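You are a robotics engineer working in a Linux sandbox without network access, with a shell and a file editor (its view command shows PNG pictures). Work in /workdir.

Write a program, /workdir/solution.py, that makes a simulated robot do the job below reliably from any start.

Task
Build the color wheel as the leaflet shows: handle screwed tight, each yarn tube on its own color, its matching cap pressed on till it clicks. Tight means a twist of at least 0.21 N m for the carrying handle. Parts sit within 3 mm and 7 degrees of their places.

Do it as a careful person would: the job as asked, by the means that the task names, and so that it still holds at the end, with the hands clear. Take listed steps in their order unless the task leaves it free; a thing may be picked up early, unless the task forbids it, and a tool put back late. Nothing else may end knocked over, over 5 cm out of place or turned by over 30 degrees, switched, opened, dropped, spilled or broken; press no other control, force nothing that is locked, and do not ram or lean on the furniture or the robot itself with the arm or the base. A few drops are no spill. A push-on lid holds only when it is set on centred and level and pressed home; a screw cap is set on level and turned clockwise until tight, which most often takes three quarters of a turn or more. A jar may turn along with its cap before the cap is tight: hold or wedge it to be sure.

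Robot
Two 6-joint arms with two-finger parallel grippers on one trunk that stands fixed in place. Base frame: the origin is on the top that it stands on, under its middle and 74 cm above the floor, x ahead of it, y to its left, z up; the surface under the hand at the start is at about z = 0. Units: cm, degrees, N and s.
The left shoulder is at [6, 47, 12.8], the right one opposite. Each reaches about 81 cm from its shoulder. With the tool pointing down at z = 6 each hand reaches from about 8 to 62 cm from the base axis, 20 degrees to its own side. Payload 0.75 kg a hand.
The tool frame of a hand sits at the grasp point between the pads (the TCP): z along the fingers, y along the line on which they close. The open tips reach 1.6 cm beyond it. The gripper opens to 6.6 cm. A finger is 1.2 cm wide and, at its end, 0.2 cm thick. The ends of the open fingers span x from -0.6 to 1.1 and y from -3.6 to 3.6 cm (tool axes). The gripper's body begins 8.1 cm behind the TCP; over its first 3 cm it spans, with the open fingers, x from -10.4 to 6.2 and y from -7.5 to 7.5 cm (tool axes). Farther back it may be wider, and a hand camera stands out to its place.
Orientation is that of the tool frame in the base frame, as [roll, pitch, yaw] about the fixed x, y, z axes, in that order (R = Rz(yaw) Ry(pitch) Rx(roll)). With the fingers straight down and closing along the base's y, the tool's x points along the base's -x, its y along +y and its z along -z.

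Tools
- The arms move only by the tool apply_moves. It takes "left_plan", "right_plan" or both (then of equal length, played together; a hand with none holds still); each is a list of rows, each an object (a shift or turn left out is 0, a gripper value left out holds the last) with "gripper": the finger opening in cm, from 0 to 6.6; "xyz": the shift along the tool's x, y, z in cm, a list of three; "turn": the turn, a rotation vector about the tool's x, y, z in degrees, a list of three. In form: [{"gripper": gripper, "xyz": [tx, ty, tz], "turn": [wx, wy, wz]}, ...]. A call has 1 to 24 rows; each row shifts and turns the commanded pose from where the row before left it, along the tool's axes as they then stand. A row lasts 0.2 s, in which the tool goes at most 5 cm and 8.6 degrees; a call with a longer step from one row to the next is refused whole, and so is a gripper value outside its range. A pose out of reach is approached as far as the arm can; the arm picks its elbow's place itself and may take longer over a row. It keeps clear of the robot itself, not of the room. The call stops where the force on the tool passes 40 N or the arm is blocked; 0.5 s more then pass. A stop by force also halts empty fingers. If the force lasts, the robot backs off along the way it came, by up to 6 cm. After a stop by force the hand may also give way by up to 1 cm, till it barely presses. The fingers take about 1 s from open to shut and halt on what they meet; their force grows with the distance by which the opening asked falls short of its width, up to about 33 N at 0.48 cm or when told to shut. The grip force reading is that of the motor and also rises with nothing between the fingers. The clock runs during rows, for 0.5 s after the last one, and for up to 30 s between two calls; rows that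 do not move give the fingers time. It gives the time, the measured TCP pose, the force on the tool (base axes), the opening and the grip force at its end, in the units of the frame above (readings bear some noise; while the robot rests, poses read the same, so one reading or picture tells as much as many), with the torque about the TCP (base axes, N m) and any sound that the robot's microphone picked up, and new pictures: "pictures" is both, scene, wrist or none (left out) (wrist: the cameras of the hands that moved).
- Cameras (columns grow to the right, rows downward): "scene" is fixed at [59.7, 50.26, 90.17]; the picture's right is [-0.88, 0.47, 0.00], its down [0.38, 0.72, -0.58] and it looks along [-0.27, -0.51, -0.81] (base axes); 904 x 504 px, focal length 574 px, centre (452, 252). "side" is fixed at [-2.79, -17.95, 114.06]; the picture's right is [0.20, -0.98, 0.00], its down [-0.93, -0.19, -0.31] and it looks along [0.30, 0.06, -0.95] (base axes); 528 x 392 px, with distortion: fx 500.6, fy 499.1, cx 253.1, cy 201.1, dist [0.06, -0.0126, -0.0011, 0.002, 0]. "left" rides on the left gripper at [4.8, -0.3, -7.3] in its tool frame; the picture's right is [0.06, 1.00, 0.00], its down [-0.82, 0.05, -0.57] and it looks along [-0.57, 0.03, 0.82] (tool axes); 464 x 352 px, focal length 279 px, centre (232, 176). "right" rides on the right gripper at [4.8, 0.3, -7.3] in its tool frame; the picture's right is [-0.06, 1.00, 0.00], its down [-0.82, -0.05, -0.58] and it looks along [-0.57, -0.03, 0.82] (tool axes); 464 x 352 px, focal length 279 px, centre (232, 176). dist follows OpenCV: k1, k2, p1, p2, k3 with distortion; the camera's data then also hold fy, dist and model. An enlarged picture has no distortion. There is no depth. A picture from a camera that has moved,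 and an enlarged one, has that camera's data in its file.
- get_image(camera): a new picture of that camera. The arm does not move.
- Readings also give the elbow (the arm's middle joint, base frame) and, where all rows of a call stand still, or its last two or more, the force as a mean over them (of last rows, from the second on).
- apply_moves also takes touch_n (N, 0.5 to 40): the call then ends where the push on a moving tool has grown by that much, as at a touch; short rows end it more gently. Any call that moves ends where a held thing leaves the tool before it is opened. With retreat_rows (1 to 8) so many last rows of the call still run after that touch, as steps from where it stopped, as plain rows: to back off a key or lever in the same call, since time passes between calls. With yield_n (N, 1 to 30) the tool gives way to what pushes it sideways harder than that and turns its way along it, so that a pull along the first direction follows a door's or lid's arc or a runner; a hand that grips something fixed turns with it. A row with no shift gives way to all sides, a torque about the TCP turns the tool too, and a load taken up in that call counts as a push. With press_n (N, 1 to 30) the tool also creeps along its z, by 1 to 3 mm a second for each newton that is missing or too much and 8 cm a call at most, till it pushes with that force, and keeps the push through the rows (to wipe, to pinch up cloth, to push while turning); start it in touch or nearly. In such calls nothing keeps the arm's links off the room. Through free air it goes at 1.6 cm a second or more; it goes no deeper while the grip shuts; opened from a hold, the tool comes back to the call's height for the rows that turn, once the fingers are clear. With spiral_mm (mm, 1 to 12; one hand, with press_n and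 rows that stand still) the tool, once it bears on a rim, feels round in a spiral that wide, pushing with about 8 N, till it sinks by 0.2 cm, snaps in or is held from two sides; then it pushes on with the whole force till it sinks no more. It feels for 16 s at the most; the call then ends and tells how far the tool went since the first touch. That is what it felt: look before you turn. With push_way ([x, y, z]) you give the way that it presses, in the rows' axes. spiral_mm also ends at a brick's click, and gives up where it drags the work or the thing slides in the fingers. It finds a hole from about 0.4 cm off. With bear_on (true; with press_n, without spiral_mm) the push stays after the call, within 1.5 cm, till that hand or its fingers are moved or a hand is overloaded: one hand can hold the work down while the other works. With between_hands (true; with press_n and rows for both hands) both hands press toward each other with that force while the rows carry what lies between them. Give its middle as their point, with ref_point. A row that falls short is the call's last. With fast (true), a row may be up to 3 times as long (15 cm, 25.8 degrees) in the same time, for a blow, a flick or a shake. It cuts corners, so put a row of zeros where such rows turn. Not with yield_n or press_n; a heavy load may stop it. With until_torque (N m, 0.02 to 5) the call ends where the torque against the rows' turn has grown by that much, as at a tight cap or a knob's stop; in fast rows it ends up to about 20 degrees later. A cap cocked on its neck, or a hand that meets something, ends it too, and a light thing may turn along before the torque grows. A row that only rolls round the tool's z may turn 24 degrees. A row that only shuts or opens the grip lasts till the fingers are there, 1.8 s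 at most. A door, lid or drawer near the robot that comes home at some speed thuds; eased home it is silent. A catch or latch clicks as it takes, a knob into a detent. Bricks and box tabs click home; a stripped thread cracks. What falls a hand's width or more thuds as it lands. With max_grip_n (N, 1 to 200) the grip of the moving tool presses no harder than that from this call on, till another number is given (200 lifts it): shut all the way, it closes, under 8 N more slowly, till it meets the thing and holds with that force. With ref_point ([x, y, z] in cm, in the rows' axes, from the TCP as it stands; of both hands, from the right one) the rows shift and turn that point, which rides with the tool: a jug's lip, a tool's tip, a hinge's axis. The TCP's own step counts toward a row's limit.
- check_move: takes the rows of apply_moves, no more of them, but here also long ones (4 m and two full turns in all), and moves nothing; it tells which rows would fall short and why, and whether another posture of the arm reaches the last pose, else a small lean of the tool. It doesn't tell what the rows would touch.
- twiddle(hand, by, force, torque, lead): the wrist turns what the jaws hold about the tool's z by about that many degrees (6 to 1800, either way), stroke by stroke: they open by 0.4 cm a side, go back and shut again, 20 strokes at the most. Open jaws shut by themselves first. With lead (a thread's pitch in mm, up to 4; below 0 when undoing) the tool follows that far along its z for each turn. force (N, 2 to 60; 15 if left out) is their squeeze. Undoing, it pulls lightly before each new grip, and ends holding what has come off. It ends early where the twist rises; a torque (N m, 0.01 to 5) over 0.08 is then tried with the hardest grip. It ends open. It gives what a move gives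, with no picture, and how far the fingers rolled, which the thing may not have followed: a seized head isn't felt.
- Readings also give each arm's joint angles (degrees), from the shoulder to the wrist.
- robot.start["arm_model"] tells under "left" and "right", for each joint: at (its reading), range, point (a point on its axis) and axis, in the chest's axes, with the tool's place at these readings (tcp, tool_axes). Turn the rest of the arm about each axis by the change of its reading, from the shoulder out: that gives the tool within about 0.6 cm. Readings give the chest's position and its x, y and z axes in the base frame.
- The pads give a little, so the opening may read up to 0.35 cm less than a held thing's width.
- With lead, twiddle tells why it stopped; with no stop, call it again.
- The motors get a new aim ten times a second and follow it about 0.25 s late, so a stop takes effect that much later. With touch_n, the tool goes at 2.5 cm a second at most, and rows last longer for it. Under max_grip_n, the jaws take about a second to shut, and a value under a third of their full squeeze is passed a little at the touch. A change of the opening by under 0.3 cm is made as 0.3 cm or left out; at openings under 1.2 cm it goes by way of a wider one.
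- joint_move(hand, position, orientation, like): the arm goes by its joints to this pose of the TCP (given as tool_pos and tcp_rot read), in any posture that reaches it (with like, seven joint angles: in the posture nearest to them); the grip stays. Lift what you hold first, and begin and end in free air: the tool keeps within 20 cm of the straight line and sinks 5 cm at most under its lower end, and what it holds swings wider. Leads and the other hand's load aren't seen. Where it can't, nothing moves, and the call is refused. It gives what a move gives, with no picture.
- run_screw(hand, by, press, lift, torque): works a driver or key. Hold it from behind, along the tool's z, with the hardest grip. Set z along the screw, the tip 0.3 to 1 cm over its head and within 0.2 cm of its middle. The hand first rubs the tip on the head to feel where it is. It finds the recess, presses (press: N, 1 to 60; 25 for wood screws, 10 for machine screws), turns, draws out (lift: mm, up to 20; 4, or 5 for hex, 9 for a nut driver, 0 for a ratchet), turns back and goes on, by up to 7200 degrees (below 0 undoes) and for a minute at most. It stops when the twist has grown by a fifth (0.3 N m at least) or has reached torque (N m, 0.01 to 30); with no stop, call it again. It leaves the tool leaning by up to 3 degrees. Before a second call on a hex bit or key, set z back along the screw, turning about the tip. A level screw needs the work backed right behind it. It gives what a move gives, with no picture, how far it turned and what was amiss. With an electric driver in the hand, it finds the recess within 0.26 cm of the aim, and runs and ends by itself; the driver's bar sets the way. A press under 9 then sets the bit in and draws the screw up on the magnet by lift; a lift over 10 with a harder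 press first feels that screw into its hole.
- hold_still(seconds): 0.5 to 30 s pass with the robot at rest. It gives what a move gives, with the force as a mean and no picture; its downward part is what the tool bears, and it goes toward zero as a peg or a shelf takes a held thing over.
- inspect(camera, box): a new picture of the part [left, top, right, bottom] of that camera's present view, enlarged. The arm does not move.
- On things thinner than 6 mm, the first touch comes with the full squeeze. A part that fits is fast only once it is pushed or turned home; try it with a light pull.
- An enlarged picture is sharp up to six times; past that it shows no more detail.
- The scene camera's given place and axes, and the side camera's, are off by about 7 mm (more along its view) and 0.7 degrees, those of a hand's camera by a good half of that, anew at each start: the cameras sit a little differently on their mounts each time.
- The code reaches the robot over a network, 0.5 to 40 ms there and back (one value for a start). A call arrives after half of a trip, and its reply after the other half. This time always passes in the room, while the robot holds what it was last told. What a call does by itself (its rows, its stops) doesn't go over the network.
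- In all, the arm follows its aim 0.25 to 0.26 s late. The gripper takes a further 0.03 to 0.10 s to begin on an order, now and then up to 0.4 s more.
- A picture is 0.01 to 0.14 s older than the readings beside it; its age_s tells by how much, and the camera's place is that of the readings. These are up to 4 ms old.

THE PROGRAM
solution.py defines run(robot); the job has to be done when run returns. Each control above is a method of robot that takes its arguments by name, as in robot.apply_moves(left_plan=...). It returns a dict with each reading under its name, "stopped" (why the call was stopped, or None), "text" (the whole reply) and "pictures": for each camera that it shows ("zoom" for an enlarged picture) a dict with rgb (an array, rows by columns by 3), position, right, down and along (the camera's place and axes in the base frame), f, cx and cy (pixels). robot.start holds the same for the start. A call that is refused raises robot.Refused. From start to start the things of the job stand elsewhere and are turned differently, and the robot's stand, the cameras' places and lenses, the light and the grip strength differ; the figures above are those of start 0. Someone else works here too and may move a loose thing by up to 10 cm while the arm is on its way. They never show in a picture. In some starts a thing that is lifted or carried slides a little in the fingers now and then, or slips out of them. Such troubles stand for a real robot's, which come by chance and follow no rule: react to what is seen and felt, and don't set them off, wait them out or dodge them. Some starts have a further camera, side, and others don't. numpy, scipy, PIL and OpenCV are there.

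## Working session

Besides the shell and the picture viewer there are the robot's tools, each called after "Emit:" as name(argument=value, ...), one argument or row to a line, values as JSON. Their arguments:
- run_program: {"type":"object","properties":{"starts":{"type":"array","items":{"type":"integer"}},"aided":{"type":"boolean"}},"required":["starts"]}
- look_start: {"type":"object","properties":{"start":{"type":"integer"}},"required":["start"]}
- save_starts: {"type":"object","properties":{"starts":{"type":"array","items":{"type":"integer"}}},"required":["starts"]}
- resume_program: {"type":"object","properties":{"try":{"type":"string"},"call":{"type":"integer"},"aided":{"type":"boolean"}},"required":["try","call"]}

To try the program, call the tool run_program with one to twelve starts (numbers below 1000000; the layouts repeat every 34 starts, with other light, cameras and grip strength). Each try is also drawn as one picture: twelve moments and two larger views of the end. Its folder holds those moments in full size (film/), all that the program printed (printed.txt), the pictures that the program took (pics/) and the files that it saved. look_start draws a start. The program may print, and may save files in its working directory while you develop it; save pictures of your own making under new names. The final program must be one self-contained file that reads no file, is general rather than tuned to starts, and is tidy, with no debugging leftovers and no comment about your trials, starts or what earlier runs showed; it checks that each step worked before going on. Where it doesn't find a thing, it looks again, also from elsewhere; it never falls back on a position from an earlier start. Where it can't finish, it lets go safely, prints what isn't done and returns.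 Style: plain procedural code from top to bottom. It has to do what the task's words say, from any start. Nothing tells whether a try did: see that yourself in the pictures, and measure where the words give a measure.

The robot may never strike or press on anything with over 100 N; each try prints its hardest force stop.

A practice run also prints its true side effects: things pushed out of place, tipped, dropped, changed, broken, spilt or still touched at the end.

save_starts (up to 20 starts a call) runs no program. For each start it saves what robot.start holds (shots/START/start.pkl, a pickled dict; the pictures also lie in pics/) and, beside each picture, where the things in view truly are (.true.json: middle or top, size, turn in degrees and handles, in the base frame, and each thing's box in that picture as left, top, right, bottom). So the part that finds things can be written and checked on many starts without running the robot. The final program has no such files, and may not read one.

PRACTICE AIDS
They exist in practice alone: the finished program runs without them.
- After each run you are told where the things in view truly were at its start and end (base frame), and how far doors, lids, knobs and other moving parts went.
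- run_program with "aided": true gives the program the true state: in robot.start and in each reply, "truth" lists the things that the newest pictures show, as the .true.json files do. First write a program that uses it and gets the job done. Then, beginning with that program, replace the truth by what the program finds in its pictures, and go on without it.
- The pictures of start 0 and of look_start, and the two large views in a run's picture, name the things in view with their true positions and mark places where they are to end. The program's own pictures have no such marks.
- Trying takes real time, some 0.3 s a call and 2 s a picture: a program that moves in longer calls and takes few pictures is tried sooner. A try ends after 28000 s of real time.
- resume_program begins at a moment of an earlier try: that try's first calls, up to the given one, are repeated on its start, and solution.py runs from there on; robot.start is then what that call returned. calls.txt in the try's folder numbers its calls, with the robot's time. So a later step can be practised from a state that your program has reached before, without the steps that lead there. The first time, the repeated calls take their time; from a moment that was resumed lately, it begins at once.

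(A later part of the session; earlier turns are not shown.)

```bash
cd /workdir/src; cat 10_geom* 20_motion* 30_camera*
```

```text
import itertools
import math
import re
from types import SimpleNamespace as Record

import cv2
import numpy as np
from scipy.optimize import least_squares
from scipy.signal import fftconvolve
from scipy.spatial.distance import cdist
from scipy.spatial.transform import Rotation

# ---------------------------------------------------------------- the robot (cm, degrees)

SHOULDER = {'left': np.array([6, 47, 12.8]), 'right': np.array([6, -47, 12.8])}
JOINT_SIGN = {'left': np.array([-1, 1, 1, -1, 1, -1.]), 'right': np.ones(6)}
UPPER_ARM, FOREARM, HAND, ELBOW_BEND = 30.585, 30.0, 19.972, 11.227
JOINT_LOW = np.array([-175, -104, 2, -175, -105, -175.])
JOINT_HIGH = np.array([175, 70, 178, 175, 126, 175.])
PARKED = np.array([0, -35, 100, 0, 100, 0.])
OPEN = 6.6
UP = np.array([0, 0, 1.])


class Trouble(Exception):
    """A step went wrong in a way that a fresh attempt may mend."""


# ---------------------------------------------------------------- geometry

def rot_y(angle):
    c, s = math.cos(math.radians(angle)), math.sin(math.radians(angle))
    return np.array([[c, 0, s], [0, 1, 0], [-s, 0, c]])


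def rot_z(angle):
    c, s = math.cos(math.radians(angle)), math.sin(math.radians(angle))
    return np.array([[c, -s, 0], [s, c, 0], [0, 0, 1]])


def turn_matrix(vector):
    return cv2.Rodrigues(np.radians(np.asarray(vector, float)))[0]


def turn_vector(matrix):
    return Rotation.from_matrix(matrix).as_rotvec(degrees=True)


def wrap(angle, period=360):
    return (angle + period / 2) % period - period / 2


def norm(v):
    return float(np.linalg.norm(v))


def unit(v):
    return v / np.maximum(np.linalg.norm(v, axis=-1, keepdims=True), 1e-9)


def heading(v):
    return math.degrees(math.atan2(v[1], v[0]))


def direction(angle):
    return rot_z(angle)[:, 0]


def angle_between(a, b):
    return math.degrees(math.acos(np.clip(unit(a) @ unit(b), -1, 1)))


def turn_onto(a, b):
    """The shortest rotation that takes direction a to direction b."""
    axis = np.cross(a, b)
    if norm(axis) < 1e-9:
        axis = np.cross(a, [0.3, 0.8, 0.5])
    return turn_matrix(unit(axis) * angle_between(a, b))


def at_height(point, z):
    return np.array([point[0], point[1], z], float)


# ---------------------------------------------------------------- kinematics

def skeleton(q):
    """Elbow, wrist, TCP (from the shoulder) and tool axes at joint angles q."""
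    waist = rot_z(q[0])
    elbow = UPPER_ARM * waist @ rot_y(q[1] + ELBOW_BEND)[:, 2]
    fore = waist @ rot_y(q[1] + q[2])
    wrist = elbow + FOREARM * fore[:, 2]
    axes = fore @ rot_z(q[3]) @ rot_y(q[4]) @ rot_z(q[5])
    return elbow, wrist, wrist + HAND * axes[:, 2], axes


def forward(shoulder, q):
    _, _, tcp, axes = skeleton(q)
    return shoulder + tcp, axes


def inverse(shoulder, p, axes, near=None):
    """Joint angles for a tool pose, or None; the wrist bends downward unless near says otherwise."""
    w = p - HAND * axes[:, 2] - shoulder
    d = norm(w)
    if not 8 < d < UPPER_ARM + FOREARM - 0.01:
        return None
    line = math.degrees(math.atan2(math.hypot(w[0], w[1]), w[2]))
    upper = line - math.degrees(math.acos((UPPER_ARM ** 2 + d * d - FOREARM ** 2) / (2 * UPPER_ARM * d)))
    fore = line + math.degrees(math.acos((FOREARM ** 2 + d * d - UPPER_ARM ** 2) / (2 * FOREARM * d)))
    m = (rot_z(heading(w)) @ rot_y(fore)).T @ axes
    q = np.array([heading(w), upper - ELBOW_BEND, fore - upper + ELBOW_BEND, heading(m[:, 2]),
                  math.degrees(math.acos(min(1, max(-1, m[2, 2])))), heading([-m[2, 0], m[2, 1]])])
    if near is None:
        return q
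    flipped = np.array([*q[:3], q[3] + 180, -q[4], q[5] + 180])
    q, flipped = near + wrap(q - near), near + wrap(flipped - near)
    return q if np.abs(q - near).sum() <= np.abs(flipped - near).sum() else flipped


def comfortable(q, margin=6):
    """Whether a posture keeps away from the joint limits and from a straight elbow or wrist."""
    return (q is not None and bool(np.all(q > JOINT_LOW + margin) and np.all(q < JOINT_HIGH - margin))
            and q[2] > 21 + 2.5 * margin and abs(q[3]) < 116 - margin
            and 12 + margin < q[4] < 126 - margin + 22 * min(0, math.cos(math.radians(q[5]))))


def strain(q):
    """How awkward a posture is, from 0 to a few units."""
    return (q[3] / 90) ** 2 + (q[5] / 160) ** 4 + max(0, (55 - q[2]) / 20) ** 2 + max(0, (40 - q[4]) / 20) ** 2


def tool_down(yaw, lean=0.0):
    """Tool axes with the camera toward the heading yaw; a lean tips the hand's body that way too."""
    return rot_z(yaw) @ rot_y(lean) @ np.diag([1., -1, -1])


def weight_torques(q):
    """What the arm's own weight loads each joint with (N m)."""
    elbow, wrist, _, axes = skeleton(q)
    side = rot_z(q[0])[:, 1]
    fore = (wrist - elbow) / FOREARM
    hinge = axes @ rot_z(-q[5])[:, 1]
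    moment = 0.35 * 3 * axes[:, 2] + 0.6 * (11 * axes[:, 2] - 2.5 * axes[:, 0])
    about_elbow = moment + 1.41 * FOREARM * fore
    about_shoulder = about_elbow + 2.24 * elbow
    pull = [0.0981 * np.array([-m[1], m[0], 0]) for m in (about_shoulder, about_elbow, moment)]
    return np.array([0, pull[0] @ side, pull[1] @ side, pull[2] @ fore, pull[2] @ hinge, 0])


# ---------------------------------------------------------------- moving an arm
#
# An arm's record holds its motor readings (motors), the pose last commanded (aim) and its
# calibration (error); q, p and axes are the true joint angles and tool pose that follow.

ERROR_SPREAD = np.array([1.0, 1.0, 1.0, 2.0, 2.0, 2.0,      # joint zeros
                         0.25, 0.25, 0.15,                  # shoulder
                         0.4, 0.4, 0.4, 0.35, 0.35, 0.2,    # camera place and turn
                         0.01])                             # focal length
SLACK = np.array([0.07, 0.2, 0.3, 0.15, 0.3, 0.4])          # smaller setbacks don't reverse a joint


def new_arm(robot, name):
    arm = Record(robot=robot, name=name, error=np.zeros(len(ERROR_SPREAD)), side=np.ones(6),
                 band=np.array([0.22, 0.15, 0.45, 0.15, 0.13, 0.28]), balance=np.ones(3), held=None, other=None,
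                 stance=None, clicks=0, first_picture=robot.start['pictures'][name])
    take_readings(arm, robot.start)
    arm.aim = arm.motors - sag(arm.motors)
    return arm


def shoulder_of(arm):
    return SHOULDER[arm.name] + arm.error[6:9]


def joints_for(arm, p, axes, near=None):
    return inverse(shoulder_of(arm), p, axes, near)


def pose_at(arm, q):
    return forward(shoulder_of(arm), q)


def take_readings(arm, reply):
    key = arm.name + '_'
    joints = np.delete(np.array(reply[key + 'joint angles'], float), 2) * JOINT_SIGN[arm.name]
    axes = Rotation.from_euler('xyz', reply[key + 'tcp_rot'], degrees=True).as_matrix()
    finer = inverse(SHOULDER[arm.name], np.array(reply[key + 'tool_pos']), axes, joints)
    arm.motors = finer if finer is not None and np.abs(finer - joints).max() < 1 else joints
    arm.width = reply[key + 'gripper_width']
    arm.force = np.array(reply.get(key + 'mean force', reply[key + 'contact_force']), float)
    arm.torque = np.array(reply[key + 'wrist_torque'], float)
    update_pose(arm)


def update_pose(arm):
    arm.q = arm.motors + arm.error[:6]
    arm.p, arm.axes = pose_at(arm, arm.q)
    if arm.held:
        arm.held.part.p, arm.held.part.axes = arm.p + arm.axes @ arm.held.p, arm.axes @ arm.held.axes


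def sag(q):
    return weight_torques(q) * [0, 0.135, 0.15, 0.8, 0.2, 0]


def resting_aim(arm, q):
    """The aim under which the joints rest at q, given their weight and the way they last turned."""
    band = arm.band + np.abs(weight_torques(q)) * [0, 0.075, 0, 0, 0, 0]
    return q - sag(q) + arm.side * band


def play(arm, rows, **options):
    try:
        reply = arm.robot.apply_moves(**{arm.name + '_plan': rows}, **options)
    except arm.robot.Refused as refusal:
        raise Trouble(f'a move of the {arm.name} arm was refused: {refusal}') from None
    take_readings(arm, reply)
    take_readings(arm.other, reply)
    arm.clicks += len(re.findall('heard.*(snap|click)', reply['text']))
    return reply


def rows_to(arm, aims):
    """Rows that lead the commanded pose through these motor angles."""
    rows = []
    p, axes = forward(0, arm.aim)
    for aim in aims:
        p1, axes1 = forward(0, aim)
        rows.append({'xyz': (axes.T @ (p1 - p)).tolist(), 'turn': turn_vector(axes.T @ axes1).tolist()})
        p, axes = p1, axes1
    return rows


def aims_for(arm, goals):
    """Motor aims that bring the joints through these angles."""
    aims, farthest = [], arm.motors
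    for goal in goals:
        arm.side = np.where((goal - farthest) * arm.side < -SLACK, -arm.side, arm.side)
        farthest = np.where((goal - farthest) * arm.side > 0, goal, farthest)
        aims.append(resting_aim(arm, goal))
    return aims


def pace(path, step, turn):
    """Points along a joint path, at most step cm and turn degrees apart and closer at both ends."""
    poses = [forward(0, q) for q in path]
    cost = [max(norm(b[0] - a[0]) / step, norm(turn_vector(a[1].T @ b[1])) / turn, 1e-6)
            for a, b in zip(poses, poses[1:])]
    along = np.concatenate([[0], np.cumsum(cost)])
    if along[-1] <= 0.4:
        return [path[-1]]
    count = max(2, math.ceil(along[-1] + 1.1))
    weights = np.ones(count)
    weights[0], weights[-1] = 0.55, 0.35
    marks = np.cumsum(weights) / weights.sum() * along[-1]
    path = np.array(path)
    return list(np.stack([np.interp(marks, along, path[:, j]) for j in range(6)], 1))


def too_long(rows, times=1):
    return any(norm(row['xyz']) > 4.9 * times or norm(row['turn']) > 8.4 * times for row in rows)


def follow(arm, path, step=3.0, turn=6.0, grip=None, rest=0, free=True, **options):
    """Run along a path of true joint angles; a move through free air also teaches where the aim lies."""
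    goals = [q - arm.error[:6] for q in pace([arm.q] + list(path), step, turn)]
    former_side = arm.side
    aims = aims_for(arm, goals)
    while too_long(rows_to(arm, aims), 1 if options else 3):
        aims = [aim for before, after in zip([arm.aim] + aims, aims) for aim in ((before + after) / 2, after)]
    aims += [aims[-1]] * rest
    for first in range(0, len(aims), 24):
        rows = rows_to(arm, aims[first:first + 24])
        if grip is not None and first == 0:
            rows[0]['gripper'] = grip
        reply = play(arm, rows, **options, **({'fast': True} if too_long(rows) else {}))
        if reply['stopped']:
            arm.aim = arm.motors - sag(arm.motors)
            if 'until_torque' in options:
                return reply
            raise Trouble(f'the {arm.name} arm was stopped: {reply["stopped"]}')
        arm.aim = aims[first + len(rows) - 1]
    if free:
        beyond = arm.motors - goals[-1]
        arm.band = np.clip(arm.band - 0.1 * (arm.side != former_side) * np.clip(beyond * arm.side, -0.4, 0.4), 0, 1)
        arm.aim = arm.aim + beyond - 0.35 * np.clip(beyond, -0.4, 0.4)
    return reply


def straight_path(arm, p, axes, start=None):
    """Joint angles along the straight line to a pose, or None where it leaves the arm's reach."""
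    q = arm.q if start is None else start
    p0, axes0 = pose_at(arm, q)
    turn = turn_vector(axes0.T @ axes)
    count = max(1, math.ceil(norm(p - p0) / 1.5), math.ceil(norm(turn) / 6))
    path = []
    for t in np.arange(1, count + 1) / count:
        q = joints_for(arm, p0 + t * (p - p0), axes0 @ turn_matrix(t * turn), q)
        if q is None or np.any(q < JOINT_LOW + 2) or np.any(q > JOINT_HIGH - 2):
            return None
        path.append(q)
    return path


def glide(arm, p, axes=None, **options):
    path = straight_path(arm, p, arm.axes if axes is None else axes)
    if path is None:
        raise Trouble(f'the {arm.name} arm does not reach {np.round(p, 1)}')
    return follow(arm, path, **options)


def set_grip(arm, width, force=None):
    options = {} if force is None else {'max_grip_n': force}
    return play(arm, [{'gripper': width}], **options)


# ---------------------------------------------------------------- pictures

COLORS = ('red', 'orange', 'yellow', 'green', 'blue', 'purple')    # clockwise round the wheel
TUBE_ORDER = ('red', 'orange', 'yellow', 'purple', 'blue', 'green')
HUES = np.array([357, 22, 48, 131, 224, 274.])
HUE_WIDTHS = np.array([15, 12, 12, 40, 26, 28.])
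CAMERA_PLACE = {'left': np.array([4.75, -0.285, -7.25]), 'right': np.array([4.75, 0.285, -7.25])}
CAMERA_AXES = {'left': rot_z(176.55) @ rot_y(35.1) @ rot_z(-90), 'right': rot_z(-176.55) @ rot_y(35.1) @ rot_z(-90)}


def as_view(picture):
    axes = np.stack([picture['right'], picture['down'], picture['along']], 1)
    return Record(rgb=picture['rgb'], place=np.array(picture['position'], float), axes=axes, f=picture['f'],
                  centre=np.array([picture['cx'], picture['cy']]), hand=None, balance=np.ones(3),
                  hsv=None, smooth=None, labels=None, free=None, likeness={})


def hand_camera(name, error, q):
    """Place and axes of a hand's camera at the true joint angles q."""
    p, axes = forward(SHOULDER[name] + error[6:9], q)
    return p + axes @ (CAMERA_PLACE[name] + error[9:12]), axes @ turn_matrix(error[12:15]) @ CAMERA_AXES[name]


def apply_calibration(view, error):
    q = view.motors + error[:6]
    view.place, view.axes = hand_camera(view.hand, error, q)
    view.tool = forward(SHOULDER[view.hand] + error[6:9], q)
    view.f = view.given_f * (1 + error[15])


def hand_view(arm, picture):
    view = as_view(picture)
    axes = Rotation.from_matrix(view.axes @ CAMERA_AXES[arm.name].T).as_matrix()
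    motors = inverse(SHOULDER[arm.name], view.place - axes @ CAMERA_PLACE[arm.name], axes, arm.motors)
    view.motors = arm.motors if motors is None else motors
    view.hand, view.given_f, view.width, view.balance = arm.name, view.f, arm.width, arm.balance
    apply_calibration(view, arm.error)
    return view


def look(arm):
    return hand_view(arm, arm.robot.get_image(camera=arm.name)['pictures'][arm.name])


def project(view, points):
    local = (np.asarray(points, float) - view.place) @ view.axes
    return view.centre + view.f * local[..., :2] / np.maximum(local[..., 2:], 0.5)


def rays(view, pixels):
    flat = (np.asarray(pixels, float) - view.centre) / view.f
    return unit(np.concatenate([flat, np.ones_like(flat[..., :1])], -1) @ view.axes.T)


def on_level(view, pixels, z):
    d = rays(view, pixels)
    return view.place + d * (z - view.place[2]) / np.minimum(d[..., 2:], -0.02)


def in_picture(view, pixels, border=2):
    return np.all((pixels > border) & (pixels < np.array(view.rgb.shape[1::-1]) - border), -1)


def sample(image, pixels, nearest=False, outside=None):
    grid = np.clip(pixels - 0.5, -1e4, 1e4).astype(np.float32).reshape(len(pixels), -1, 2)
    border = {'borderMode': cv2.BORDER_REPLICATE} if outside is None else {'borderValue': outside}
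    values = cv2.remap(image, grid, None, cv2.INTER_NEAREST if nearest else cv2.INTER_LINEAR, **border)
    return values.reshape(pixels.shape[:-1] + image.shape[2:])


def level_grid(centre, half, cell, z):
    """Points of a level square; rows run along x and columns along y."""
    steps = np.arange(-round(half / cell), round(half / cell) + 1) * cell
    x, y = np.meshgrid(centre[0] + steps, centre[1] + steps, indexing='ij')
    return np.stack([x, y, np.full(x.shape, float(z))], -1)


def hsv_of(view):
    if view.hsv is None:
        view.hsv = cv2.cvtColor((view.rgb * view.balance / 255).astype(np.float32), cv2.COLOR_RGB2HSV)
    return view.hsv


def white_balance(views):
    """Factors for red, green and blue that make the nearly grey pixels of these views grey."""
    pixels = np.concatenate([view.rgb[::4, ::4].reshape(-1, 3) for view in views]).astype(float)
    grey = pixels[(pixels.min(1) > 0.72 * pixels.max(1)) & (pixels.min(1) > 90) & (pixels.max(1) < 250)]
    return np.median(grey.mean(1, keepdims=True) / grey, 0) * [0.99, 1, 1.01]


def smoothed(view):
    if view.smooth is None:
        view.smooth = cv2.GaussianBlur(np.sqrt(view.rgb.astype(np.float32) / 255), (0, 0), 0.7) * 1.5
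    return view.smooth


def color_labels(view):
    """For each pixel the number of the wheel color that it shows, or -1."""
    if view.labels is None:
        hsv = hsv_of(view)
        table = np.abs(wrap(np.arange(361)[:, None] - HUES)).argmin(1).astype(np.int16)
        view.labels = table[hsv[..., 0].astype(int)]
        view.labels[(hsv[..., 1] < 0.36) | (hsv[..., 2] < 0.15)] = -1
    return view.labels


def image_normals(view, points, tangents, outward):
    """Pixels of edge points and the unit normals of the edges there, on the outward side."""
    pixels = project(view, points)
    t = unit(project(view, points + 0.01 * tangents) - pixels)
    normals = np.stack([t[:, 1], -t[:, 0]], 1)
    side = ((project(view, points + 0.01 * outward) - pixels) * normals).sum(1)
    return pixels, normals * np.where(side < 0, -1, 1)[:, None]


def strongest_rise(image, pixels, normals, reach):
    """Where the image rises most along each normal, and by how much per pixel."""
    steps = np.arange(-reach - 1, reach + 1.01, 0.5)
    profile = sample(image, pixels[:, None] + steps[None, :, None] * normals[:, None])
    rise = profile[:, 2:] - profile[:, :-2]
    best = rise[:, 1:-1].argmax(1) + 1
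    before, peak, after = (rise[np.arange(len(pixels)), best + k] for k in (-1, 0, 1))
    shift = np.clip(0.5 * (before - after) / np.minimum(before - 2 * peak + after, -1e-6), -1, 1)
    return pixels + (steps[1:-1][best] + 0.5 * shift)[:, None] * normals, peak


def moved_view(view, change):
    return Record(**{**vars(view), 'place': view.place + change[:3], 'axes': turn_matrix(change[3:]) @ view.axes})
```

```bash
cd /workdir/src; cat 40_wheel* 50_parts*
```

```text
# ---------------------------------------------------------------- the wheel base
#
# The wheel's pose is its middle (x, y) and the heading of its red sector.

WHEEL_RADIUS, WHEEL_TOP, RING_CIRCLE = 10.5, 1.0, 6.2
POST_TOP, STUD_TOP = 7.1, 8.5


def wheel_pattern():
    """Points on the sectors' edges, with the outward normal and the sector's number."""
    rows = []
    for k in range(6):
        for angle in np.linspace(-26, 26, 14):
            rows.append([*10.27 * direction(angle - 60 * k), *direction(angle - 60 * k), k])
        for angle in np.linspace(-22, 22, 6):
            rows.append([*3.59 * direction(angle - 60 * k), *-direction(angle - 60 * k), k])
        for side in (-1, 1):
            line = rot_z(side * 28.75 - 60 * k)
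            rows += [[*r * line[:, 0], *side * line[:, 1], k] for r in np.linspace(4, 9.9, 10)]
    rows = np.array(rows)
    return rows[:, :3], rows[:, 3:6], rows[:, 6].astype(int)


SECTOR_POINTS, SECTOR_NORMALS, SECTOR_NUMBERS = wheel_pattern()


def on_wheel(wheel, points, z=WHEEL_TOP):
    return np.asarray(points) @ rot_z(wheel[2]).T + at_height(wheel, z)


def spot_wheel(view, around, half):
    """The wheel's rough pose from the run of its colors, and the share of it that showed."""
    cell = 0.35
    grid = level_grid(around, half + WHEEL_RADIUS, cell, WHEEL_TOP)
    labels = sample(color_labels(view), project(view, grid), nearest=True, outside=-1)
    phase = np.where(labels >= 0, np.exp(1j * np.radians(60 * labels)), 0)
    disc = level_grid((0, 0), WHEEL_RADIUS, cell, 0)
    r = np.hypot(disc[..., 0], disc[..., 1])
    template = np.exp(1j * np.arctan2(disc[..., 1], disc[..., 0])) * ((r > 3.6) & (r < 10.3))
    match = fftconvolve(phase, template[::-1, ::-1], 'same') / np.abs(template).sum()
    best = np.unravel_index(np.abs(match).argmax(), match.shape)
    return np.array([*grid[best][:2], np.degrees(np.angle(match[best]))]), abs(match[best])


def sector_edges(view, wheel, reach):
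    """Sector edges found near where the pose puts them: pattern points, pixels and normals."""
    outward = SECTOR_NORMALS @ rot_z(wheel[2]).T
    pixels, normals = image_normals(view, on_wheel(wheel, SECTOR_POINTS), np.cross(outward, UP), outward)
    whiteness = cv2.GaussianBlur(view.rgb.min(2).astype(np.float32), (0, 0), 0.6)
    found, rise = strongest_rise(whiteness, pixels, normals, reach)
    inside = sample(color_labels(view), found - 2.5 * normals, nearest=True, outside=-1)
    good = in_picture(view, found, 4) & (rise > 10) & (inside == SECTOR_NUMBERS)
    return SECTOR_POINTS[good], found[good], normals[good]


def edge_misses(view, wheel, edges):
    points, found, normals = edges
    return ((project(view, on_wheel(wheel, points)) - found) * normals).sum(1)


def match_pattern(view, around):
    """Sector edges and the wheel's rough pose in a view whose own pose is still uncertain."""
    wheel, share = spot_wheel(view, around, 12)
    if share < 0.3:
        return None
    for reach in (10, 6, 3, 2):
        edges = sector_edges(view, wheel, reach)
        if len(edges[0]) < 90:
            return None
        fit = least_squares(lambda x: edge_misses(moved_view(view, x), wheel, edges), np.zeros(6),
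                            loss='cauchy', f_scale=reach / 8, max_nfev=12)
        view = moved_view(view, fit.x)
    return (edges, wheel) if np.median(np.abs(fit.fun)) < 0.6 else None


def solve_calibration(arms, sightings, wheel):
    """Fit both arms' errors and the wheel's pose to all sightings; gives each one's median miss."""
    size = len(ERROR_SPREAD)

    def misses(x):
        errors = {arm.name: x[k * size:(k + 1) * size] * ERROR_SPREAD for k, arm in enumerate(arms)}
        for view, _ in sightings:
            apply_calibration(view, errors[view.hand])
        return [edge_misses(view, x[-3:], edges) for view, edges in sightings]

    def residuals(x):
        return np.concatenate([np.concatenate(misses(x)) / 0.9, x[:-3]])

    x = np.concatenate([arm.error / ERROR_SPREAD for arm in arms] + [wheel])
    x = least_squares(residuals, x, max_nfev=8).x
    x = least_squares(residuals, x, loss='soft_l1', f_scale=1.0, max_nfev=12).x
    for k, arm in enumerate(arms):
        arm.error = x[k * size:(k + 1) * size] * ERROR_SPREAD
        update_pose(arm)
    return x[-3:], [np.median(np.abs(m)) for m in misses(x)]


def telling_postures(arm, wheel, count, allowed):
    """Postures that look at the wheel and together tell most about the arm's errors."""
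    rng = np.random.default_rng(0)
    middle = at_height(wheel, WHEEL_TOP)
    marks = middle + 10 * np.array([direction(a) for a in range(0, 360, 60)])
    options = []
    for _ in range(4000):
        gaze = rot_z(rng.uniform(-180, 180)) @ rot_y(180 + rng.uniform(0, 45)) @ rot_z(rng.uniform(-180, 180))
        axes = gaze @ rot_y(35)
        place = middle - 2 * gaze[:, 0] - rng.uniform(24, 34) * gaze[:, 2]
        q = joints_for(arm, place - axes @ CAMERA_PLACE[arm.name], axes)
        if comfortable(q) and abs(q[5]) < 150 and allowed(q):
            options.append(q)
            if len(options) == 70:
                break

    def seen(q, error):
        place, axes = hand_camera(arm.name, error, q + error[:6])
        local = (marks - place) @ axes
        return (280 * (1 + error[15]) * local[:, :2] / local[:, 2:]).ravel()

    slopes = [np.stack([seen(q, e) - seen(q, 0 * e) for e in np.diag(ERROR_SPREAD)], 1) / 0.4 for q in options]
    known, chosen = np.eye(len(ERROR_SPREAD)), []
    while options and len(chosen) < count:
        best = int(np.argmax([np.linalg.slogdet(known + s.T @ s)[1] for s in slopes]))
        slope = slopes.pop(best)
        known += slope.T @ slope
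        chosen.append(options.pop(best))
    return sorted(chosen, key=lambda q: q[5])



# ---------------------------------------------------------------- the parts and their poses
#
# A part's z axis points up when it is in place; the plate's x axis points at one of its holes.
# Shapes are coaxial cylinders: radius, lower end, upper end.

BODY = {'tube': [(1.25, -4.75, 4.75)], 'cap': [(1.55, -0.8, 0.8)], 'spacer': [(1.5, -2.1, 2.1)],
        'handle': [(1.3, -3.3, 1.6), (1.6, 1.6, 3.3)], 'plate': [(9.4, -1.0, -0.4), (1.6, -0.4, 1.0)]}
VISIBLE = {**BODY, 'spacer': [(1.47, -2.07, 2.07)], 'tube': [(1.08, -4.35, 3.98)], 'cap': [(1.545, -0.8, 0.68)],
           'handle': [(1.3, -3.3, 1.35), (1.57, 1.95, 3.2)]}
HOLE_RADIUS, PLATE_APOTHEM, PLATE_FACE = 1.305, 8.33, -0.4
FINGER_OUTLINE = np.array([[x, y, z] for z, xs, ys in ((1.75, (-0.35, 0.9), (0.0, 0.35)), (-3, (-2.1, 2.2), (0.35, 2.7)),
                                                       (-5, (-2.95, 2.95), (0.5, 3.2))) for x in xs for y in ys])


def new_part(kind, color, p=None, axes=None):
    """A part; while it is lost it has no pose but a last place. Shunned are the grasps that have failed on it."""
    return Record(kind=kind, color=color, name=kind if color is None else f'{color} {kind}', p=p, axes=axes,
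                  done=False, fastened=False, oriented=False, mendings=0, last=None, shunned=[], false_leads=[])


def axes_along(up):
    return turn_onto(UP, unit(up))


def circle(radius, z, angles):
    """Points, tangents and outward directions round a circle."""
    a = np.radians(angles)
    outward = np.stack([np.cos(a), np.sin(a), 0 * a], 1)
    return radius * outward + z * UP, np.cross(UP, outward), outward


def cylinder_edges(radius, low, high, eye):
    """Edges of a cylinder as seen from eye: points, tangents, outward ways and whether on the outline."""
    apart = math.hypot(eye[0], eye[1])
    half = math.degrees(math.acos(radius / apart)) if apart > radius else 0
    angles = np.arange(-177, 180, 6.)
    side_seen = np.abs(angles) < half
    pieces = []
    for z, sign in ((low, -1), (high, 1)):
        face_seen = (eye[2] - z) * sign > 0
        points, tangents, outward = circle(radius, z, heading(eye) + angles)
        keep = side_seen | face_seen
        pieces.append([x[keep] for x in (points, tangents, outward + sign * UP, side_seen ^ face_seen)])
    heights = np.arange(low + 0.15, high - 0.1, 0.25)[:, None]
    for side in (-half, half) if half > 20 else ():
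        outward = direction(heading(eye) + side) + 0 * heights
        pieces.append([radius * outward + heights * UP, UP + 0 * heights, outward, heights[:, 0] < np.inf])
    return pieces


def plate_edges(eye):
    pieces = []
    for k in range(6):
        middle = RING_CIRCLE * direction(60 * k)
        points, tangents, outward = circle(HOLE_RADIUS, PLATE_FACE, np.arange(0, 360, 15.))
        pieces.append([points + middle, tangents, -outward, outward @ (eye - middle) > 0])
        along = np.linspace(-3.8, 3.8, 12)[:, None]
        out, way = direction(60 * k) + 0 * along, direction(60 * k + 90) + 0 * along
        pieces.append([PLATE_APOTHEM * out + along * way + PLATE_FACE * UP, way, out, out @ eye < PLATE_APOTHEM + 3])
    points, tangents, outward = circle(*BODY['plate'][1][::2], np.arange(0, 360, 10.))
    return pieces + [[points, tangents, outward, points[:, 0] > np.inf]]


def cylinder_gaps(local, radius, low, high):
    """Signed distance of points (in a cylinder's own frame) from its surface."""
    side = np.hypot(local[..., 0], local[..., 1]) - radius
    end = np.abs(local[..., 2] - (low + high) / 2) - (high - low) / 2
    return np.hypot(np.maximum(side, 0), np.maximum(end, 0)) + np.minimum(np.maximum(side, end), 0)


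def sight_blocked(eye, points, radius, low, high):
    """Whether the lines from eye to the points pass through a cylinder; all in its own frame."""
    d = points - eye
    a = np.maximum((d[..., :2] ** 2).sum(-1), 1e-9)
    nearest = -(d[..., :2] @ eye[:2]) / a
    depth = np.sqrt(np.maximum(nearest ** 2 - (eye[:2] @ eye[:2] - radius ** 2) / a, 0))
    climb = np.where(np.abs(d[..., 2]) < 1e-9, 1e-9, d[..., 2])
    ends = (low - eye[2]) / climb, (high - eye[2]) / climb
    enter = np.maximum(np.maximum(nearest - depth, np.minimum(*ends)), 0)
    return enter < np.minimum(np.minimum(nearest + depth, np.maximum(*ends)), 1)


def hidden_by(part, eye, points, grow=0.0, shapes=BODY):
    eye, points = (eye - part.p) @ part.axes, (points - part.p) @ part.axes
    return np.any([sight_blocked(eye, points, r + grow, low - grow, high + grow)
                   for r, low, high in shapes[part.kind]], 0)


def open_area(view):
    """The pixels that the camera's own fingers leave free."""
    if view.free is None:
        view.free = np.ones(view.rgb.shape[:2], np.uint8)
        for side in (-1, 1) if view.hand else ():
            corners = (FINGER_OUTLINE + [0, view.width / 2 - 0.08, 0]) * [1, side, 1]
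            pixels = project(view, view.tool[0] + corners @ view.tool[1].T)
            cv2.fillConvexPoly(view.free, cv2.convexHull(np.round(pixels).astype(np.int32)), 0)
    return view.free


def likeness(view, part):
    """How much each pixel looks like the part's material, from 0 to 1."""
    key = part.color or part.kind
    if key not in view.likeness:
        hue, saturation, value = np.moveaxis(hsv_of(view), -1, 0)
        if part.color:
            near = np.exp(-(wrap(hue - HUES[COLORS.index(part.color)]) / HUE_WIDTHS[COLORS.index(part.color)]) ** 4)
            image = near * np.clip((saturation - 0.1) / 0.6, 0, 1) * np.clip(value / 0.15, 0, 1)
        elif part.kind == 'plate':
            image = np.exp(-(wrap(hue - 35) / 15) ** 4) * np.clip((saturation - 0.07) / 0.2, 0, 1)
        else:
            image = np.clip(np.log(0.75 / (value + 0.02)) / 1.4, 0, 1)
        view.likeness[key] = cv2.GaussianBlur(image.astype(np.float32), (0, 0), 0.7)
    return view.likeness[key]


def strongest_change(view, pixels, normals, reach):
    """The nearest strong change of color along each normal, whichever way it goes."""
    steps = np.arange(-reach - 1, reach + 1.01, 0.5)
    profile = sample(smoothed(view), pixels[:, None] + steps[None, :, None] * normals[:, None])
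    change = np.linalg.norm(profile[:, 2:] - profile[:, :-2], axis=-1)
    best = (change * np.exp(-0.5 * (steps[1:-1] / reach) ** 2))[:, 1:-1].argmax(1) + 1
    before, peak, after = (change[np.arange(len(pixels)), best + k] for k in (-1, 0, 1))
    shift = np.clip(0.5 * (before - after) / np.minimum(before - 2 * peak + after, -1e-6), -1, 1)
    return pixels + (steps[1:-1][best] + 0.5 * shift)[:, None] * normals, peak * (peak >= np.maximum(before, after))


def find_edges(view, part, reach, others):
    """Edges of a part within reach cm of its pose: its own points, their pixels, normals and how many were sought."""
    eye = (view.place - part.p) @ part.axes
    pieces = plate_edges(eye) if part.kind == 'plate' else [
        piece for shape in VISIBLE[part.kind] for piece in cylinder_edges(*shape, eye)]
    local, tangents, outward, outline = (np.concatenate(x) for x in zip(*pieces))
    points = part.p + local @ part.axes.T
    pixels, normals = image_normals(view, points, tangents @ part.axes.T, outward @ part.axes.T)
    keep = in_picture(view, pixels, 4) & (sample(open_area(view), pixels, True, 0) > 0)
    if part.kind == 'plate':
        keep &= ~sight_blocked(eye, local, 1.7, -0.3, 0.9) | (local[:, 2] > 0)
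    else:
        keep &= ~hidden_by(part, view.place, points, -0.03, VISIBLE)
    for other in others:
        keep &= ~hidden_by(other, view.place, points, 0.1)
    if part.kind == 'tube':     # at a grazing angle the wall mirrors and hides the yarn
        keep &= (np.abs(unit(eye - local)[:, 2]) < 0.88) | (local[:, 2] * np.sign(eye[2]) > 3.3)
    if part.kind == 'handle':   # a cone joins its shaft and knob
        keep &= np.abs(local[:, 2] - 1.65) > 0.35
    exact = reach < 0.12 and part.kind != 'tube'
    keep &= outline | (exact and part.kind in ('cap', 'plate'))
    if keep.sum() < 3:
        return np.zeros((0, 3)), np.zeros((0, 2)), np.zeros((0, 2)), 0
    local, pixels, normals = local[keep], pixels[keep], normals[keep]
    reach = max(2, round(reach * view.f / norm(eye)))
    if exact:
        found, rise = strongest_change(view, pixels, normals, reach)
        good = rise > 0.025
    else:
        found, rise = strongest_rise(-likeness(view, part), pixels, normals, reach)
        good = rise > 0.04
    good &= sample(open_area(view), found, True, 0) > 0
    return local[good], found[good], normals[good], len(local)


def softened(misses, reach):
    """Misses weighted so that the far ones count for little."""
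    return 0.5 * np.sign(misses) * np.sqrt(np.log1p((4 * misses / reach) ** 2))


def fit_pose(part, views, others=(), reaches=(0.8, 0.4, 0.2, 0.1, 0.06), belief=None):
    """Move a part's pose onto its edges in the views; gives the share of them that agree with it.

    belief(p, axes) gives the weighted misses of what else is known about the pose."""
    share = 0.0
    for reach in reaches:
        edges = [find_edges(view, part, reach, others) for view in views]
        if sum(len(e[0]) for e in edges) < 15:
            return 0.0
        scales = [norm(view.place - part.p) / view.f for view in views]

        def pose(x):
            return part.p + x[:3], turn_matrix(x[3:] * 10) @ part.axes

        def misses(x):
            p, axes = pose(x)
            return np.concatenate([((project(view, p + local @ axes.T) - found) * normals).sum(1) * scale
                                   for view, scale, (local, found, normals, _) in zip(views, scales, edges)])

        def residuals(x):
            return np.concatenate([softened(misses(x), reach), x / 1.5, belief(*pose(x)) if belief else []])

        x = least_squares(residuals, np.zeros(6), max_nfev=10).x
        share = (np.abs(misses(x)) < 0.05 + max(scales)).sum() / sum(e[3] for e in edges)
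        part.p, part.axes = pose(x)
    return share


def presence(part, views, others):
    """The share of a part's outline along which its color does end, roughly where its pose says."""
    hits, sought = 0, 0
    for view in views:
        local, found, _, count = find_edges(view, part, 0.3, others)
        misses = np.linalg.norm(project(view, part.p + local @ part.axes.T) - found, axis=1)
        hits, sought = hits + (misses < 1 + 0.13 * view.f / norm(view.place - part.p)).sum(), sought + count
    return hits / (sought + 3)
```

```bash
cd /workdir/src; cat 55_room* 60_start*
```

```text
# ---------------------------------------------------------------- keeping clear of things
#
# Fixtures are shaped like the parts, with boxes (two opposite corners) besides the cylinders.

BODY.update({
    'wheel': [(WHEEL_RADIUS, 0, WHEEL_TOP), (1.0, 0, STUD_TOP)],
    'pole': [(5.5, -2, 80)],
    'arm base': [(11.5, 0, 9), (7.0, 0, 17)],
    'board': [((-13.5, -13.9, 0), (13.5, 13.9, 0.8))],
    'racks': [((1.5, -10.1, 0), (11.8, 10.1, 2.8))],
    'pegs': [((-3.8, -11, 0), (3.8, 3, 1.6)), ((-8.3, 9.3, 0), (-6.7, 10.9, 2.4)), ((6.5, 9.6, 0), (7.5, 10.6, 2.4))],
    'leaflet': [((0, -21.1, -12), (14, 21.1, 30.2))],
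    'unseen things': [((-10, -90, 0), (90, 90, 11.5))],
    'unseen leaflet': [((0, -60, -5), (20, 60, 45))],
})
FINGER_LEVELS = np.array([[1.6, -0.3, 0.8, 0.1, 0.25], [0, -1.0, 1.3, 0.15, 1.05],        # z, x range, y range
                          [-2.5, -1.8, 2.0, 0.4, 2.15], [-5, -2.85, 2.85, 0.7, 3.05], [-7, -2.85, 2.85, 0.7, 3.2]])
HAND_BALLS = np.array([[x, y, -8.6, 2.1] for x in (-1.4, 1.4) for y in np.linspace(-6.3, 6.3, 7)]
                      + [[x, y, z, 2.2] for x in (-10.1, -7.6, -5.1) for y in (-1.9, 1.9) for z in (-9.6, -12.2)]
                      + [[4.6, y, z, 2.0] for y in (-0.8, 0.8) for z in (-8.2, -10.2)]
                      + [[0, 0, z, 5.2] for z in (-13, -16.5)])


def hand_balls(width):
    """Balls (x, y, z, radius) in the tool frame that cover the fingers and the hand's body."""
    levels = np.array([[np.interp(-z, -FINGER_LEVELS[:, 0], column) for column in FINGER_LEVELS.T]
                       for z in (1.6, 0.9, 0.1, -0.8, -1.8, -2.9, -4, -5, -6.2)])
    fingers = [[x, side * (width / 2 + y), z, 0.1] for z, x0, x1, y0, y1 in levels for side in (-1, 1)
               for x, y in ((x0, y0), (x1, y0), (x0, y1), ((x0 + x1) / 2, y1), (x1, y1))]
    return np.vstack([fingers, HAND_BALLS])


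def held_balls(held):
    rims = [circle(radius, z, np.linspace(0, 360, 8 if radius < 3 else 30, endpoint=False))[0]
            for radius, low, high in BODY[held.part.kind] for z in np.linspace(low, high, 2 + int((high - low) / 2))]
    points = held.p + np.vstack(rims) @ held.axes.T
    return np.hstack([points, np.full((len(points), 1), 0.15)])


def balls_at(arm, postures, balls):
    """Centres (a row for each posture) and radii of the hand's balls and the forearm's."""
    centres = []
    for q in postures:
        elbow, wrist, tcp, axes = skeleton(q)
        centres.append(np.vstack([tcp + balls[:, :3] @ axes.T, np.linspace(wrist, elbow, 7)]))
    return shoulder_of(arm) + np.array(centres), np.append(balls[:, 3], [4.8] * 7)


def carried_balls(arm, width=None):
    balls = hand_balls(arm.width if width is None else width)
    return np.vstack([balls, held_balls(arm.held)]) if arm.held else balls


def box_gaps(local, low, high):
    beyond = np.maximum(low - local, local - high)
    return np.linalg.norm(np.maximum(beyond, 0), axis=-1) + np.minimum(beyond.max(-1), 0)


def gaps_to(thing, points):
    local = (points - thing.p) @ thing.axes
    return np.min([cylinder_gaps(local, *shape) if len(shape) == 3 else box_gaps(local, *shape)
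                   for shape in BODY[thing.kind]], 0)


def obstacles(world, without=()):
    held = [arm.held.part for arm in world.arms if arm.held]
    return [thing for thing in world.fixtures + world.parts
            if thing.p is not None and not any(thing is other for other in (*without, *held))]


def clearance(world, arm, postures, balls, without=()):
    """The room that is left round the arm in each posture; fingertips may come close to what is flat."""
    centres, radii = balls_at(arm, postures, balls)
    flat_bonus = 0.5 * (radii < 0.12)
    gaps = centres[..., 2] + flat_bonus
    for thing in obstacles(world, without):
        near = ((centres - thing.p) ** 2).sum(-1) < (18 if thing.kind in VISIBLE else 200) ** 2
        if near.any():
            bonus = np.broadcast_to(flat_bonus, near.shape)[near] if thing.kind in ('board', 'pegs') else 0
            gaps[near] = np.minimum(gaps[near], gaps_to(thing, centres[near]) + bonus)
    return (gaps - radii).min(1)


def room_between_arms(arm, postures, others=None):
    """The least distance from the arm in these postures to the other arm, in its present or the given ones."""
    mine, my_radii = balls_at(arm, postures, carried_balls(arm)[::2])
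    theirs, their_radii = balls_at(arm.other, others or [arm.other.q], carried_balls(arm.other)[::2])
    apart = cdist(mine.reshape(-1, 3), theirs.reshape(-1, 3))
    return (apart - np.tile(my_radii, len(mine))[:, None] - np.tile(their_radii, len(theirs))).min()


# ---------------------------------------------------------------- finding a way

def joint_line(a, b):
    return list(np.linspace(a, b, 2 + int(np.abs(b - a).max() / 3)))


def ways_out(arm, q):
    """Paths that raise the hand from a posture by more and more."""
    p, axes = pose_at(arm, q)
    ways = [[q]]
    for rise in (3, 7, 12):
        path = straight_path(arm, p + rise * UP, axes, q)
        if path and comfortable(path[-1], 0):
            ways.append([q] + path)
    for way in (ways[0], ways[-1]):
        last = way[-1]
        raised = last + np.array([0, -14, 0, 0, 0, 0]), last + np.array([0, -26, 14, 0, 0, 0])
        folded = np.array([last[0], *PARKED[1:5], last[5]])
        ways += [way + joint_line(last, end)[1:] for end in (*raised, folded) if comfortable(end, 0)]
    return ways


def plan_path(world, arm, goal, balls, shun_other):
    """The shortest of some raised paths to a posture that keeps clear of everything, or None."""
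    ends = np.array([arm.p, pose_at(arm, goal)[0]])
    room_at_ends = np.minimum(clearance(world, arm, [arm.q, goal], balls), 3) - 0.3
    apart = min(2.5, room_between_arms(arm, [arm.q]) - 0.3)

    def clear(path):
        places = np.array([pose_at(arm, q)[0] for q in path])
        needed = np.minimum((room_at_ends + 0.2 * cdist(places, ends)).min(1), 2.2)
        return (np.all(clearance(world, arm, path, balls) > needed)
                and (not shun_other or room_between_arms(arm, path[::2]) > apart))

    def length(way):
        return sum(np.abs((b - a) * [1, 1, 0.6, 0.4, 0.4, 0.3]).max() for a, b in zip(way, way[1:]))

    outs, ins = ([(way, length(way)) for way in ways_out(arm, q) if clear(way)] for q in (arm.q, goal))
    pairs = [(out_length + in_length + length([out[-1], into[-1]]), out, into)
             for out, out_length in outs for into, in_length in ins]
    for _, out, into in sorted(pairs, key=lambda pair: pair[0]):
        middle = joint_line(out[-1], into[-1])
        if clear(middle):
            return out[1:] + middle[1:] + into[-2::-1]
    return None


def travel(world, arm, goal, width=None, make_way=True):
    """Take the arm to a posture; the other arm parks if it is in the way and may give way."""
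    balls = carried_balls(arm, max(arm.width, width or 0))
    path = plan_path(world, arm, goal, balls, not make_way)
    if path is None:
        raise Trouble(f'no clear way for the {arm.name} arm')
    if make_way and min(room_between_arms(arm, path[::2]) + 4, room_between_arms(arm, [goal])) < 9:
        park(world, arm.other)
    step, turn = (5, 12) if arm.held else (7, 16)
    follow(arm, path, step, turn, grip=width, rest=1)


def park(world, arm):
    if np.abs(arm.q - PARKED).max() > 3:
        travel(world, arm, PARKED, make_way=False)


def view_postures(arm, target, distances, tilts, step=20):
    """Postures in which the hand's camera has the target in the part of its picture above the fingers."""
    for azimuth in range(0, 360, step):
        for tilt in tilts:
            gaze = rot_z(azimuth) @ rot_y(180 + tilt)
            for roll in range(0, 360, 30):
                axes = gaze @ rot_z(roll) @ rot_y(23)
                for distance in distances:
                    place = target - distance * gaze[:, 2]
                    q = joints_for(arm, place - axes @ CAMERA_PLACE[arm.name], axes)
                    if comfortable(q):
                        yield q, place


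def best_view(world, arm, target, distances, tilts, cost=None, others=None):
    """The cheapest view posture that has room; with others, also beside these postures of the other arm."""
    options = [(np.abs(q - arm.q).max() / 150 + 0.5 * strain(q) + (cost(place) if cost else 0), q)
               for q, place in view_postures(arm, target, distances, tilts)]
    balls = hand_balls(OPEN)
    for _, q in sorted(options, key=lambda option: option[0]):
        if clearance(world, arm, [q], balls)[0] > 2.2 and (not others or room_between_arms(arm, [q], others) > 4.5):
            return q
    return None


def closeup(arm, target, half):
    """An enlarged view that reaches half cm to either side of the target."""
    place, axes = hand_camera(arm.name, arm.error, arm.q)
    given = arm.first_picture
    local = (target - place) @ axes
    size = np.array(given['rgb'].shape[1::-1])
    reach = size / 2 * np.clip(given['f'] * half / local[2] / (size[1] / 2), 1 / 6, 1)
    middle = np.clip(size / 2 + given['f'] * local[:2] / local[2], reach, size - reach)
    reply = arm.robot.inspect(camera=arm.name, box=[*(middle - reach).tolist(), *(middle + reach).tolist()])
    return hand_view(arm, reply['pictures']['zoom'])


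# ---------------------------------------------------------------- getting one's bearings

def fixture(kind, p, axes=np.eye(3)):
    return new_part(kind, None, np.array(p, float), axes)


def new_world(robot):
    left, right = new_arm(robot, 'left'), new_arm(robot, 'right')
    left.other, right.other = right, left
    parts = [new_part(kind, None) for kind in ('spacer', 'plate', 'handle')]
    parts += [new_part(kind, color) for kind in ('tube', 'cap') for color in TUBE_ORDER]
    fixtures = [fixture('pole', (0, 0, 0), rot_y(-17)), fixture('unseen things', (0, 0, 0)),
                fixture('unseen leaflet', (48, 0, 0), rot_y(20))]
    fixtures += [fixture('arm base', at_height(shoulder, 0)) for shoulder in SHOULDER.values()]
    return Record(robot=robot, arms=[left, right], parts=parts, fixtures=fixtures, wheel=None,
                  spacer=parts[0], plate=parts[1], handle=parts[2], strays=[], wheel_lost=False, rng=np.random.default_rng(0))


def free_arms(world):
    return [arm for arm in world.arms if not arm.held]


def scene_view(world):
    return as_view(world.robot.get_image(camera='scene')['pictures']['scene'])


def rough_wheel(world):
    """The wheel's rough pose, from the first view that shows enough of it."""
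    def views():
        yield scene_view(world)
        yield from map(look, world.arms)
        for arm in world.arms:
            park(world, arm)
        yield scene_view(world)
        yield from survey(world, 4, np.array([28, 0, 0]))

    for view in views():
        wheel, share = spot_wheel(view, (28, 0), 25)
        if share > 0.35:
            return wheel
    raise Trouble('the wheel base is nowhere to be seen')


def calibrate(world):
    """Find the errors of both arms and their cameras from views of the wheel."""
    for arm in world.arms:
        arm.error = np.zeros(len(ERROR_SPREAD))
        update_pose(arm)
    wheel, sightings = rough_wheel(world), []
    for arm in world.arms:
        park(world, arm.other)

        def allowed(q):
            return clearance(world, arm, [q], hand_balls(OPEN))[0] > 3.5

        for q in telling_postures(arm, wheel, 8, allowed):
            travel(world, arm, q)
            view = look(arm)
            match = match_pattern(view, wheel)
            if match:
                sightings.append((view, match[0]))
                wheel = match[1]
    if min(sum(view.hand == arm.name for view, _ in sightings) for arm in world.arms) < 5:
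        raise Trouble('too few views showed the wheel')
    world.wheel, misses = solve_calibration(world.arms, sightings, wheel)
    if max(misses) > 1.5:
        raise Trouble('the views of the wheel do not agree')
    for arm in world.arms:
        arm.balance[:] = white_balance([view for view, _ in sightings if view.hand == arm.name])
    for view, _ in sightings:
        view.hsv = None
    return [view for view, _ in sightings]


def overview_postures(world, arm, count):
    """Random postures that look down on the table from high up."""
    side, found = np.sign(SHOULDER[arm.name][1]), []
    for _ in range(6 * count):
        lean = world.rng.normal(0, 14, 2)
        axes = turn_matrix([*lean, 0]) @ tool_down(world.rng.uniform(0, 360), -20)
        place = world.rng.uniform((12, -4, 34), (44, 56, 46)) * [1, side, 1]
        q = joints_for(arm, place - axes @ CAMERA_PLACE[arm.name], axes)
        if comfortable(q) and abs(q[5]) < 140:
            found.append(q)
    return [q for q, room in zip(found, clearance(world, arm, found, hand_balls(OPEN))) if room > 3][:count]


def coverage(view, cells):
    """How well a view shows each of these points."""
    sight = cells - view.place
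    shown = (sample(open_area(view), project(view, cells), True, 0) > 0) & (sight @ view.axes[:, 2] > 5)
    return shown * np.minimum(1, 44 / np.linalg.norm(sight, axis=1)) ** 2 * np.clip(-unit(sight)[:, 2] * 3 - 1.5, 0, 1)


def survey(world, count, around=None, earlier=()):
    """Take count views that, with the earlier ones, best cover the table or the part of it round a point."""
    cells = level_grid((33, 0), 60, 4, 3).reshape(-1, 3)
    cells = cells[(cells[:, 0] > 8) & (cells[:, 0] < 58)]
    need = np.where(cells[:, 1] > 0, 1.5, 1.0) if around is None else np.exp(-cdist(cells, [around])[:, 0] / 8)
    for view in earlier:
        need = need * 0.75 ** coverage(view, cells)
    options, chosen = [], []
    for arm in free_arms(world):
        sample_view = hand_view(arm, arm.first_picture)
        sample_view.width = OPEN
        open_area(sample_view)
        for q in overview_postures(world, arm, 200):
            sample_view.place, sample_view.axes = hand_camera(arm.name, arm.error, q)
            options.append((arm, q, coverage(sample_view, cells)))
    for _ in range(count):
        arm, q, shown = options.pop(int(np.argmax([need @ option[2] for option in options])))
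        need = need * 0.45 ** shown
        chosen.append((arm, q))
    views = []
    for arm in world.arms[::-1]:
        postures = [q for owner, q in chosen if owner is arm]
        while postures:
            travel(world, arm, postures.pop(int(np.argmin([norm(q - arm.q) for q in postures]))), OPEN)
            views.append(look(arm))
    return views
```

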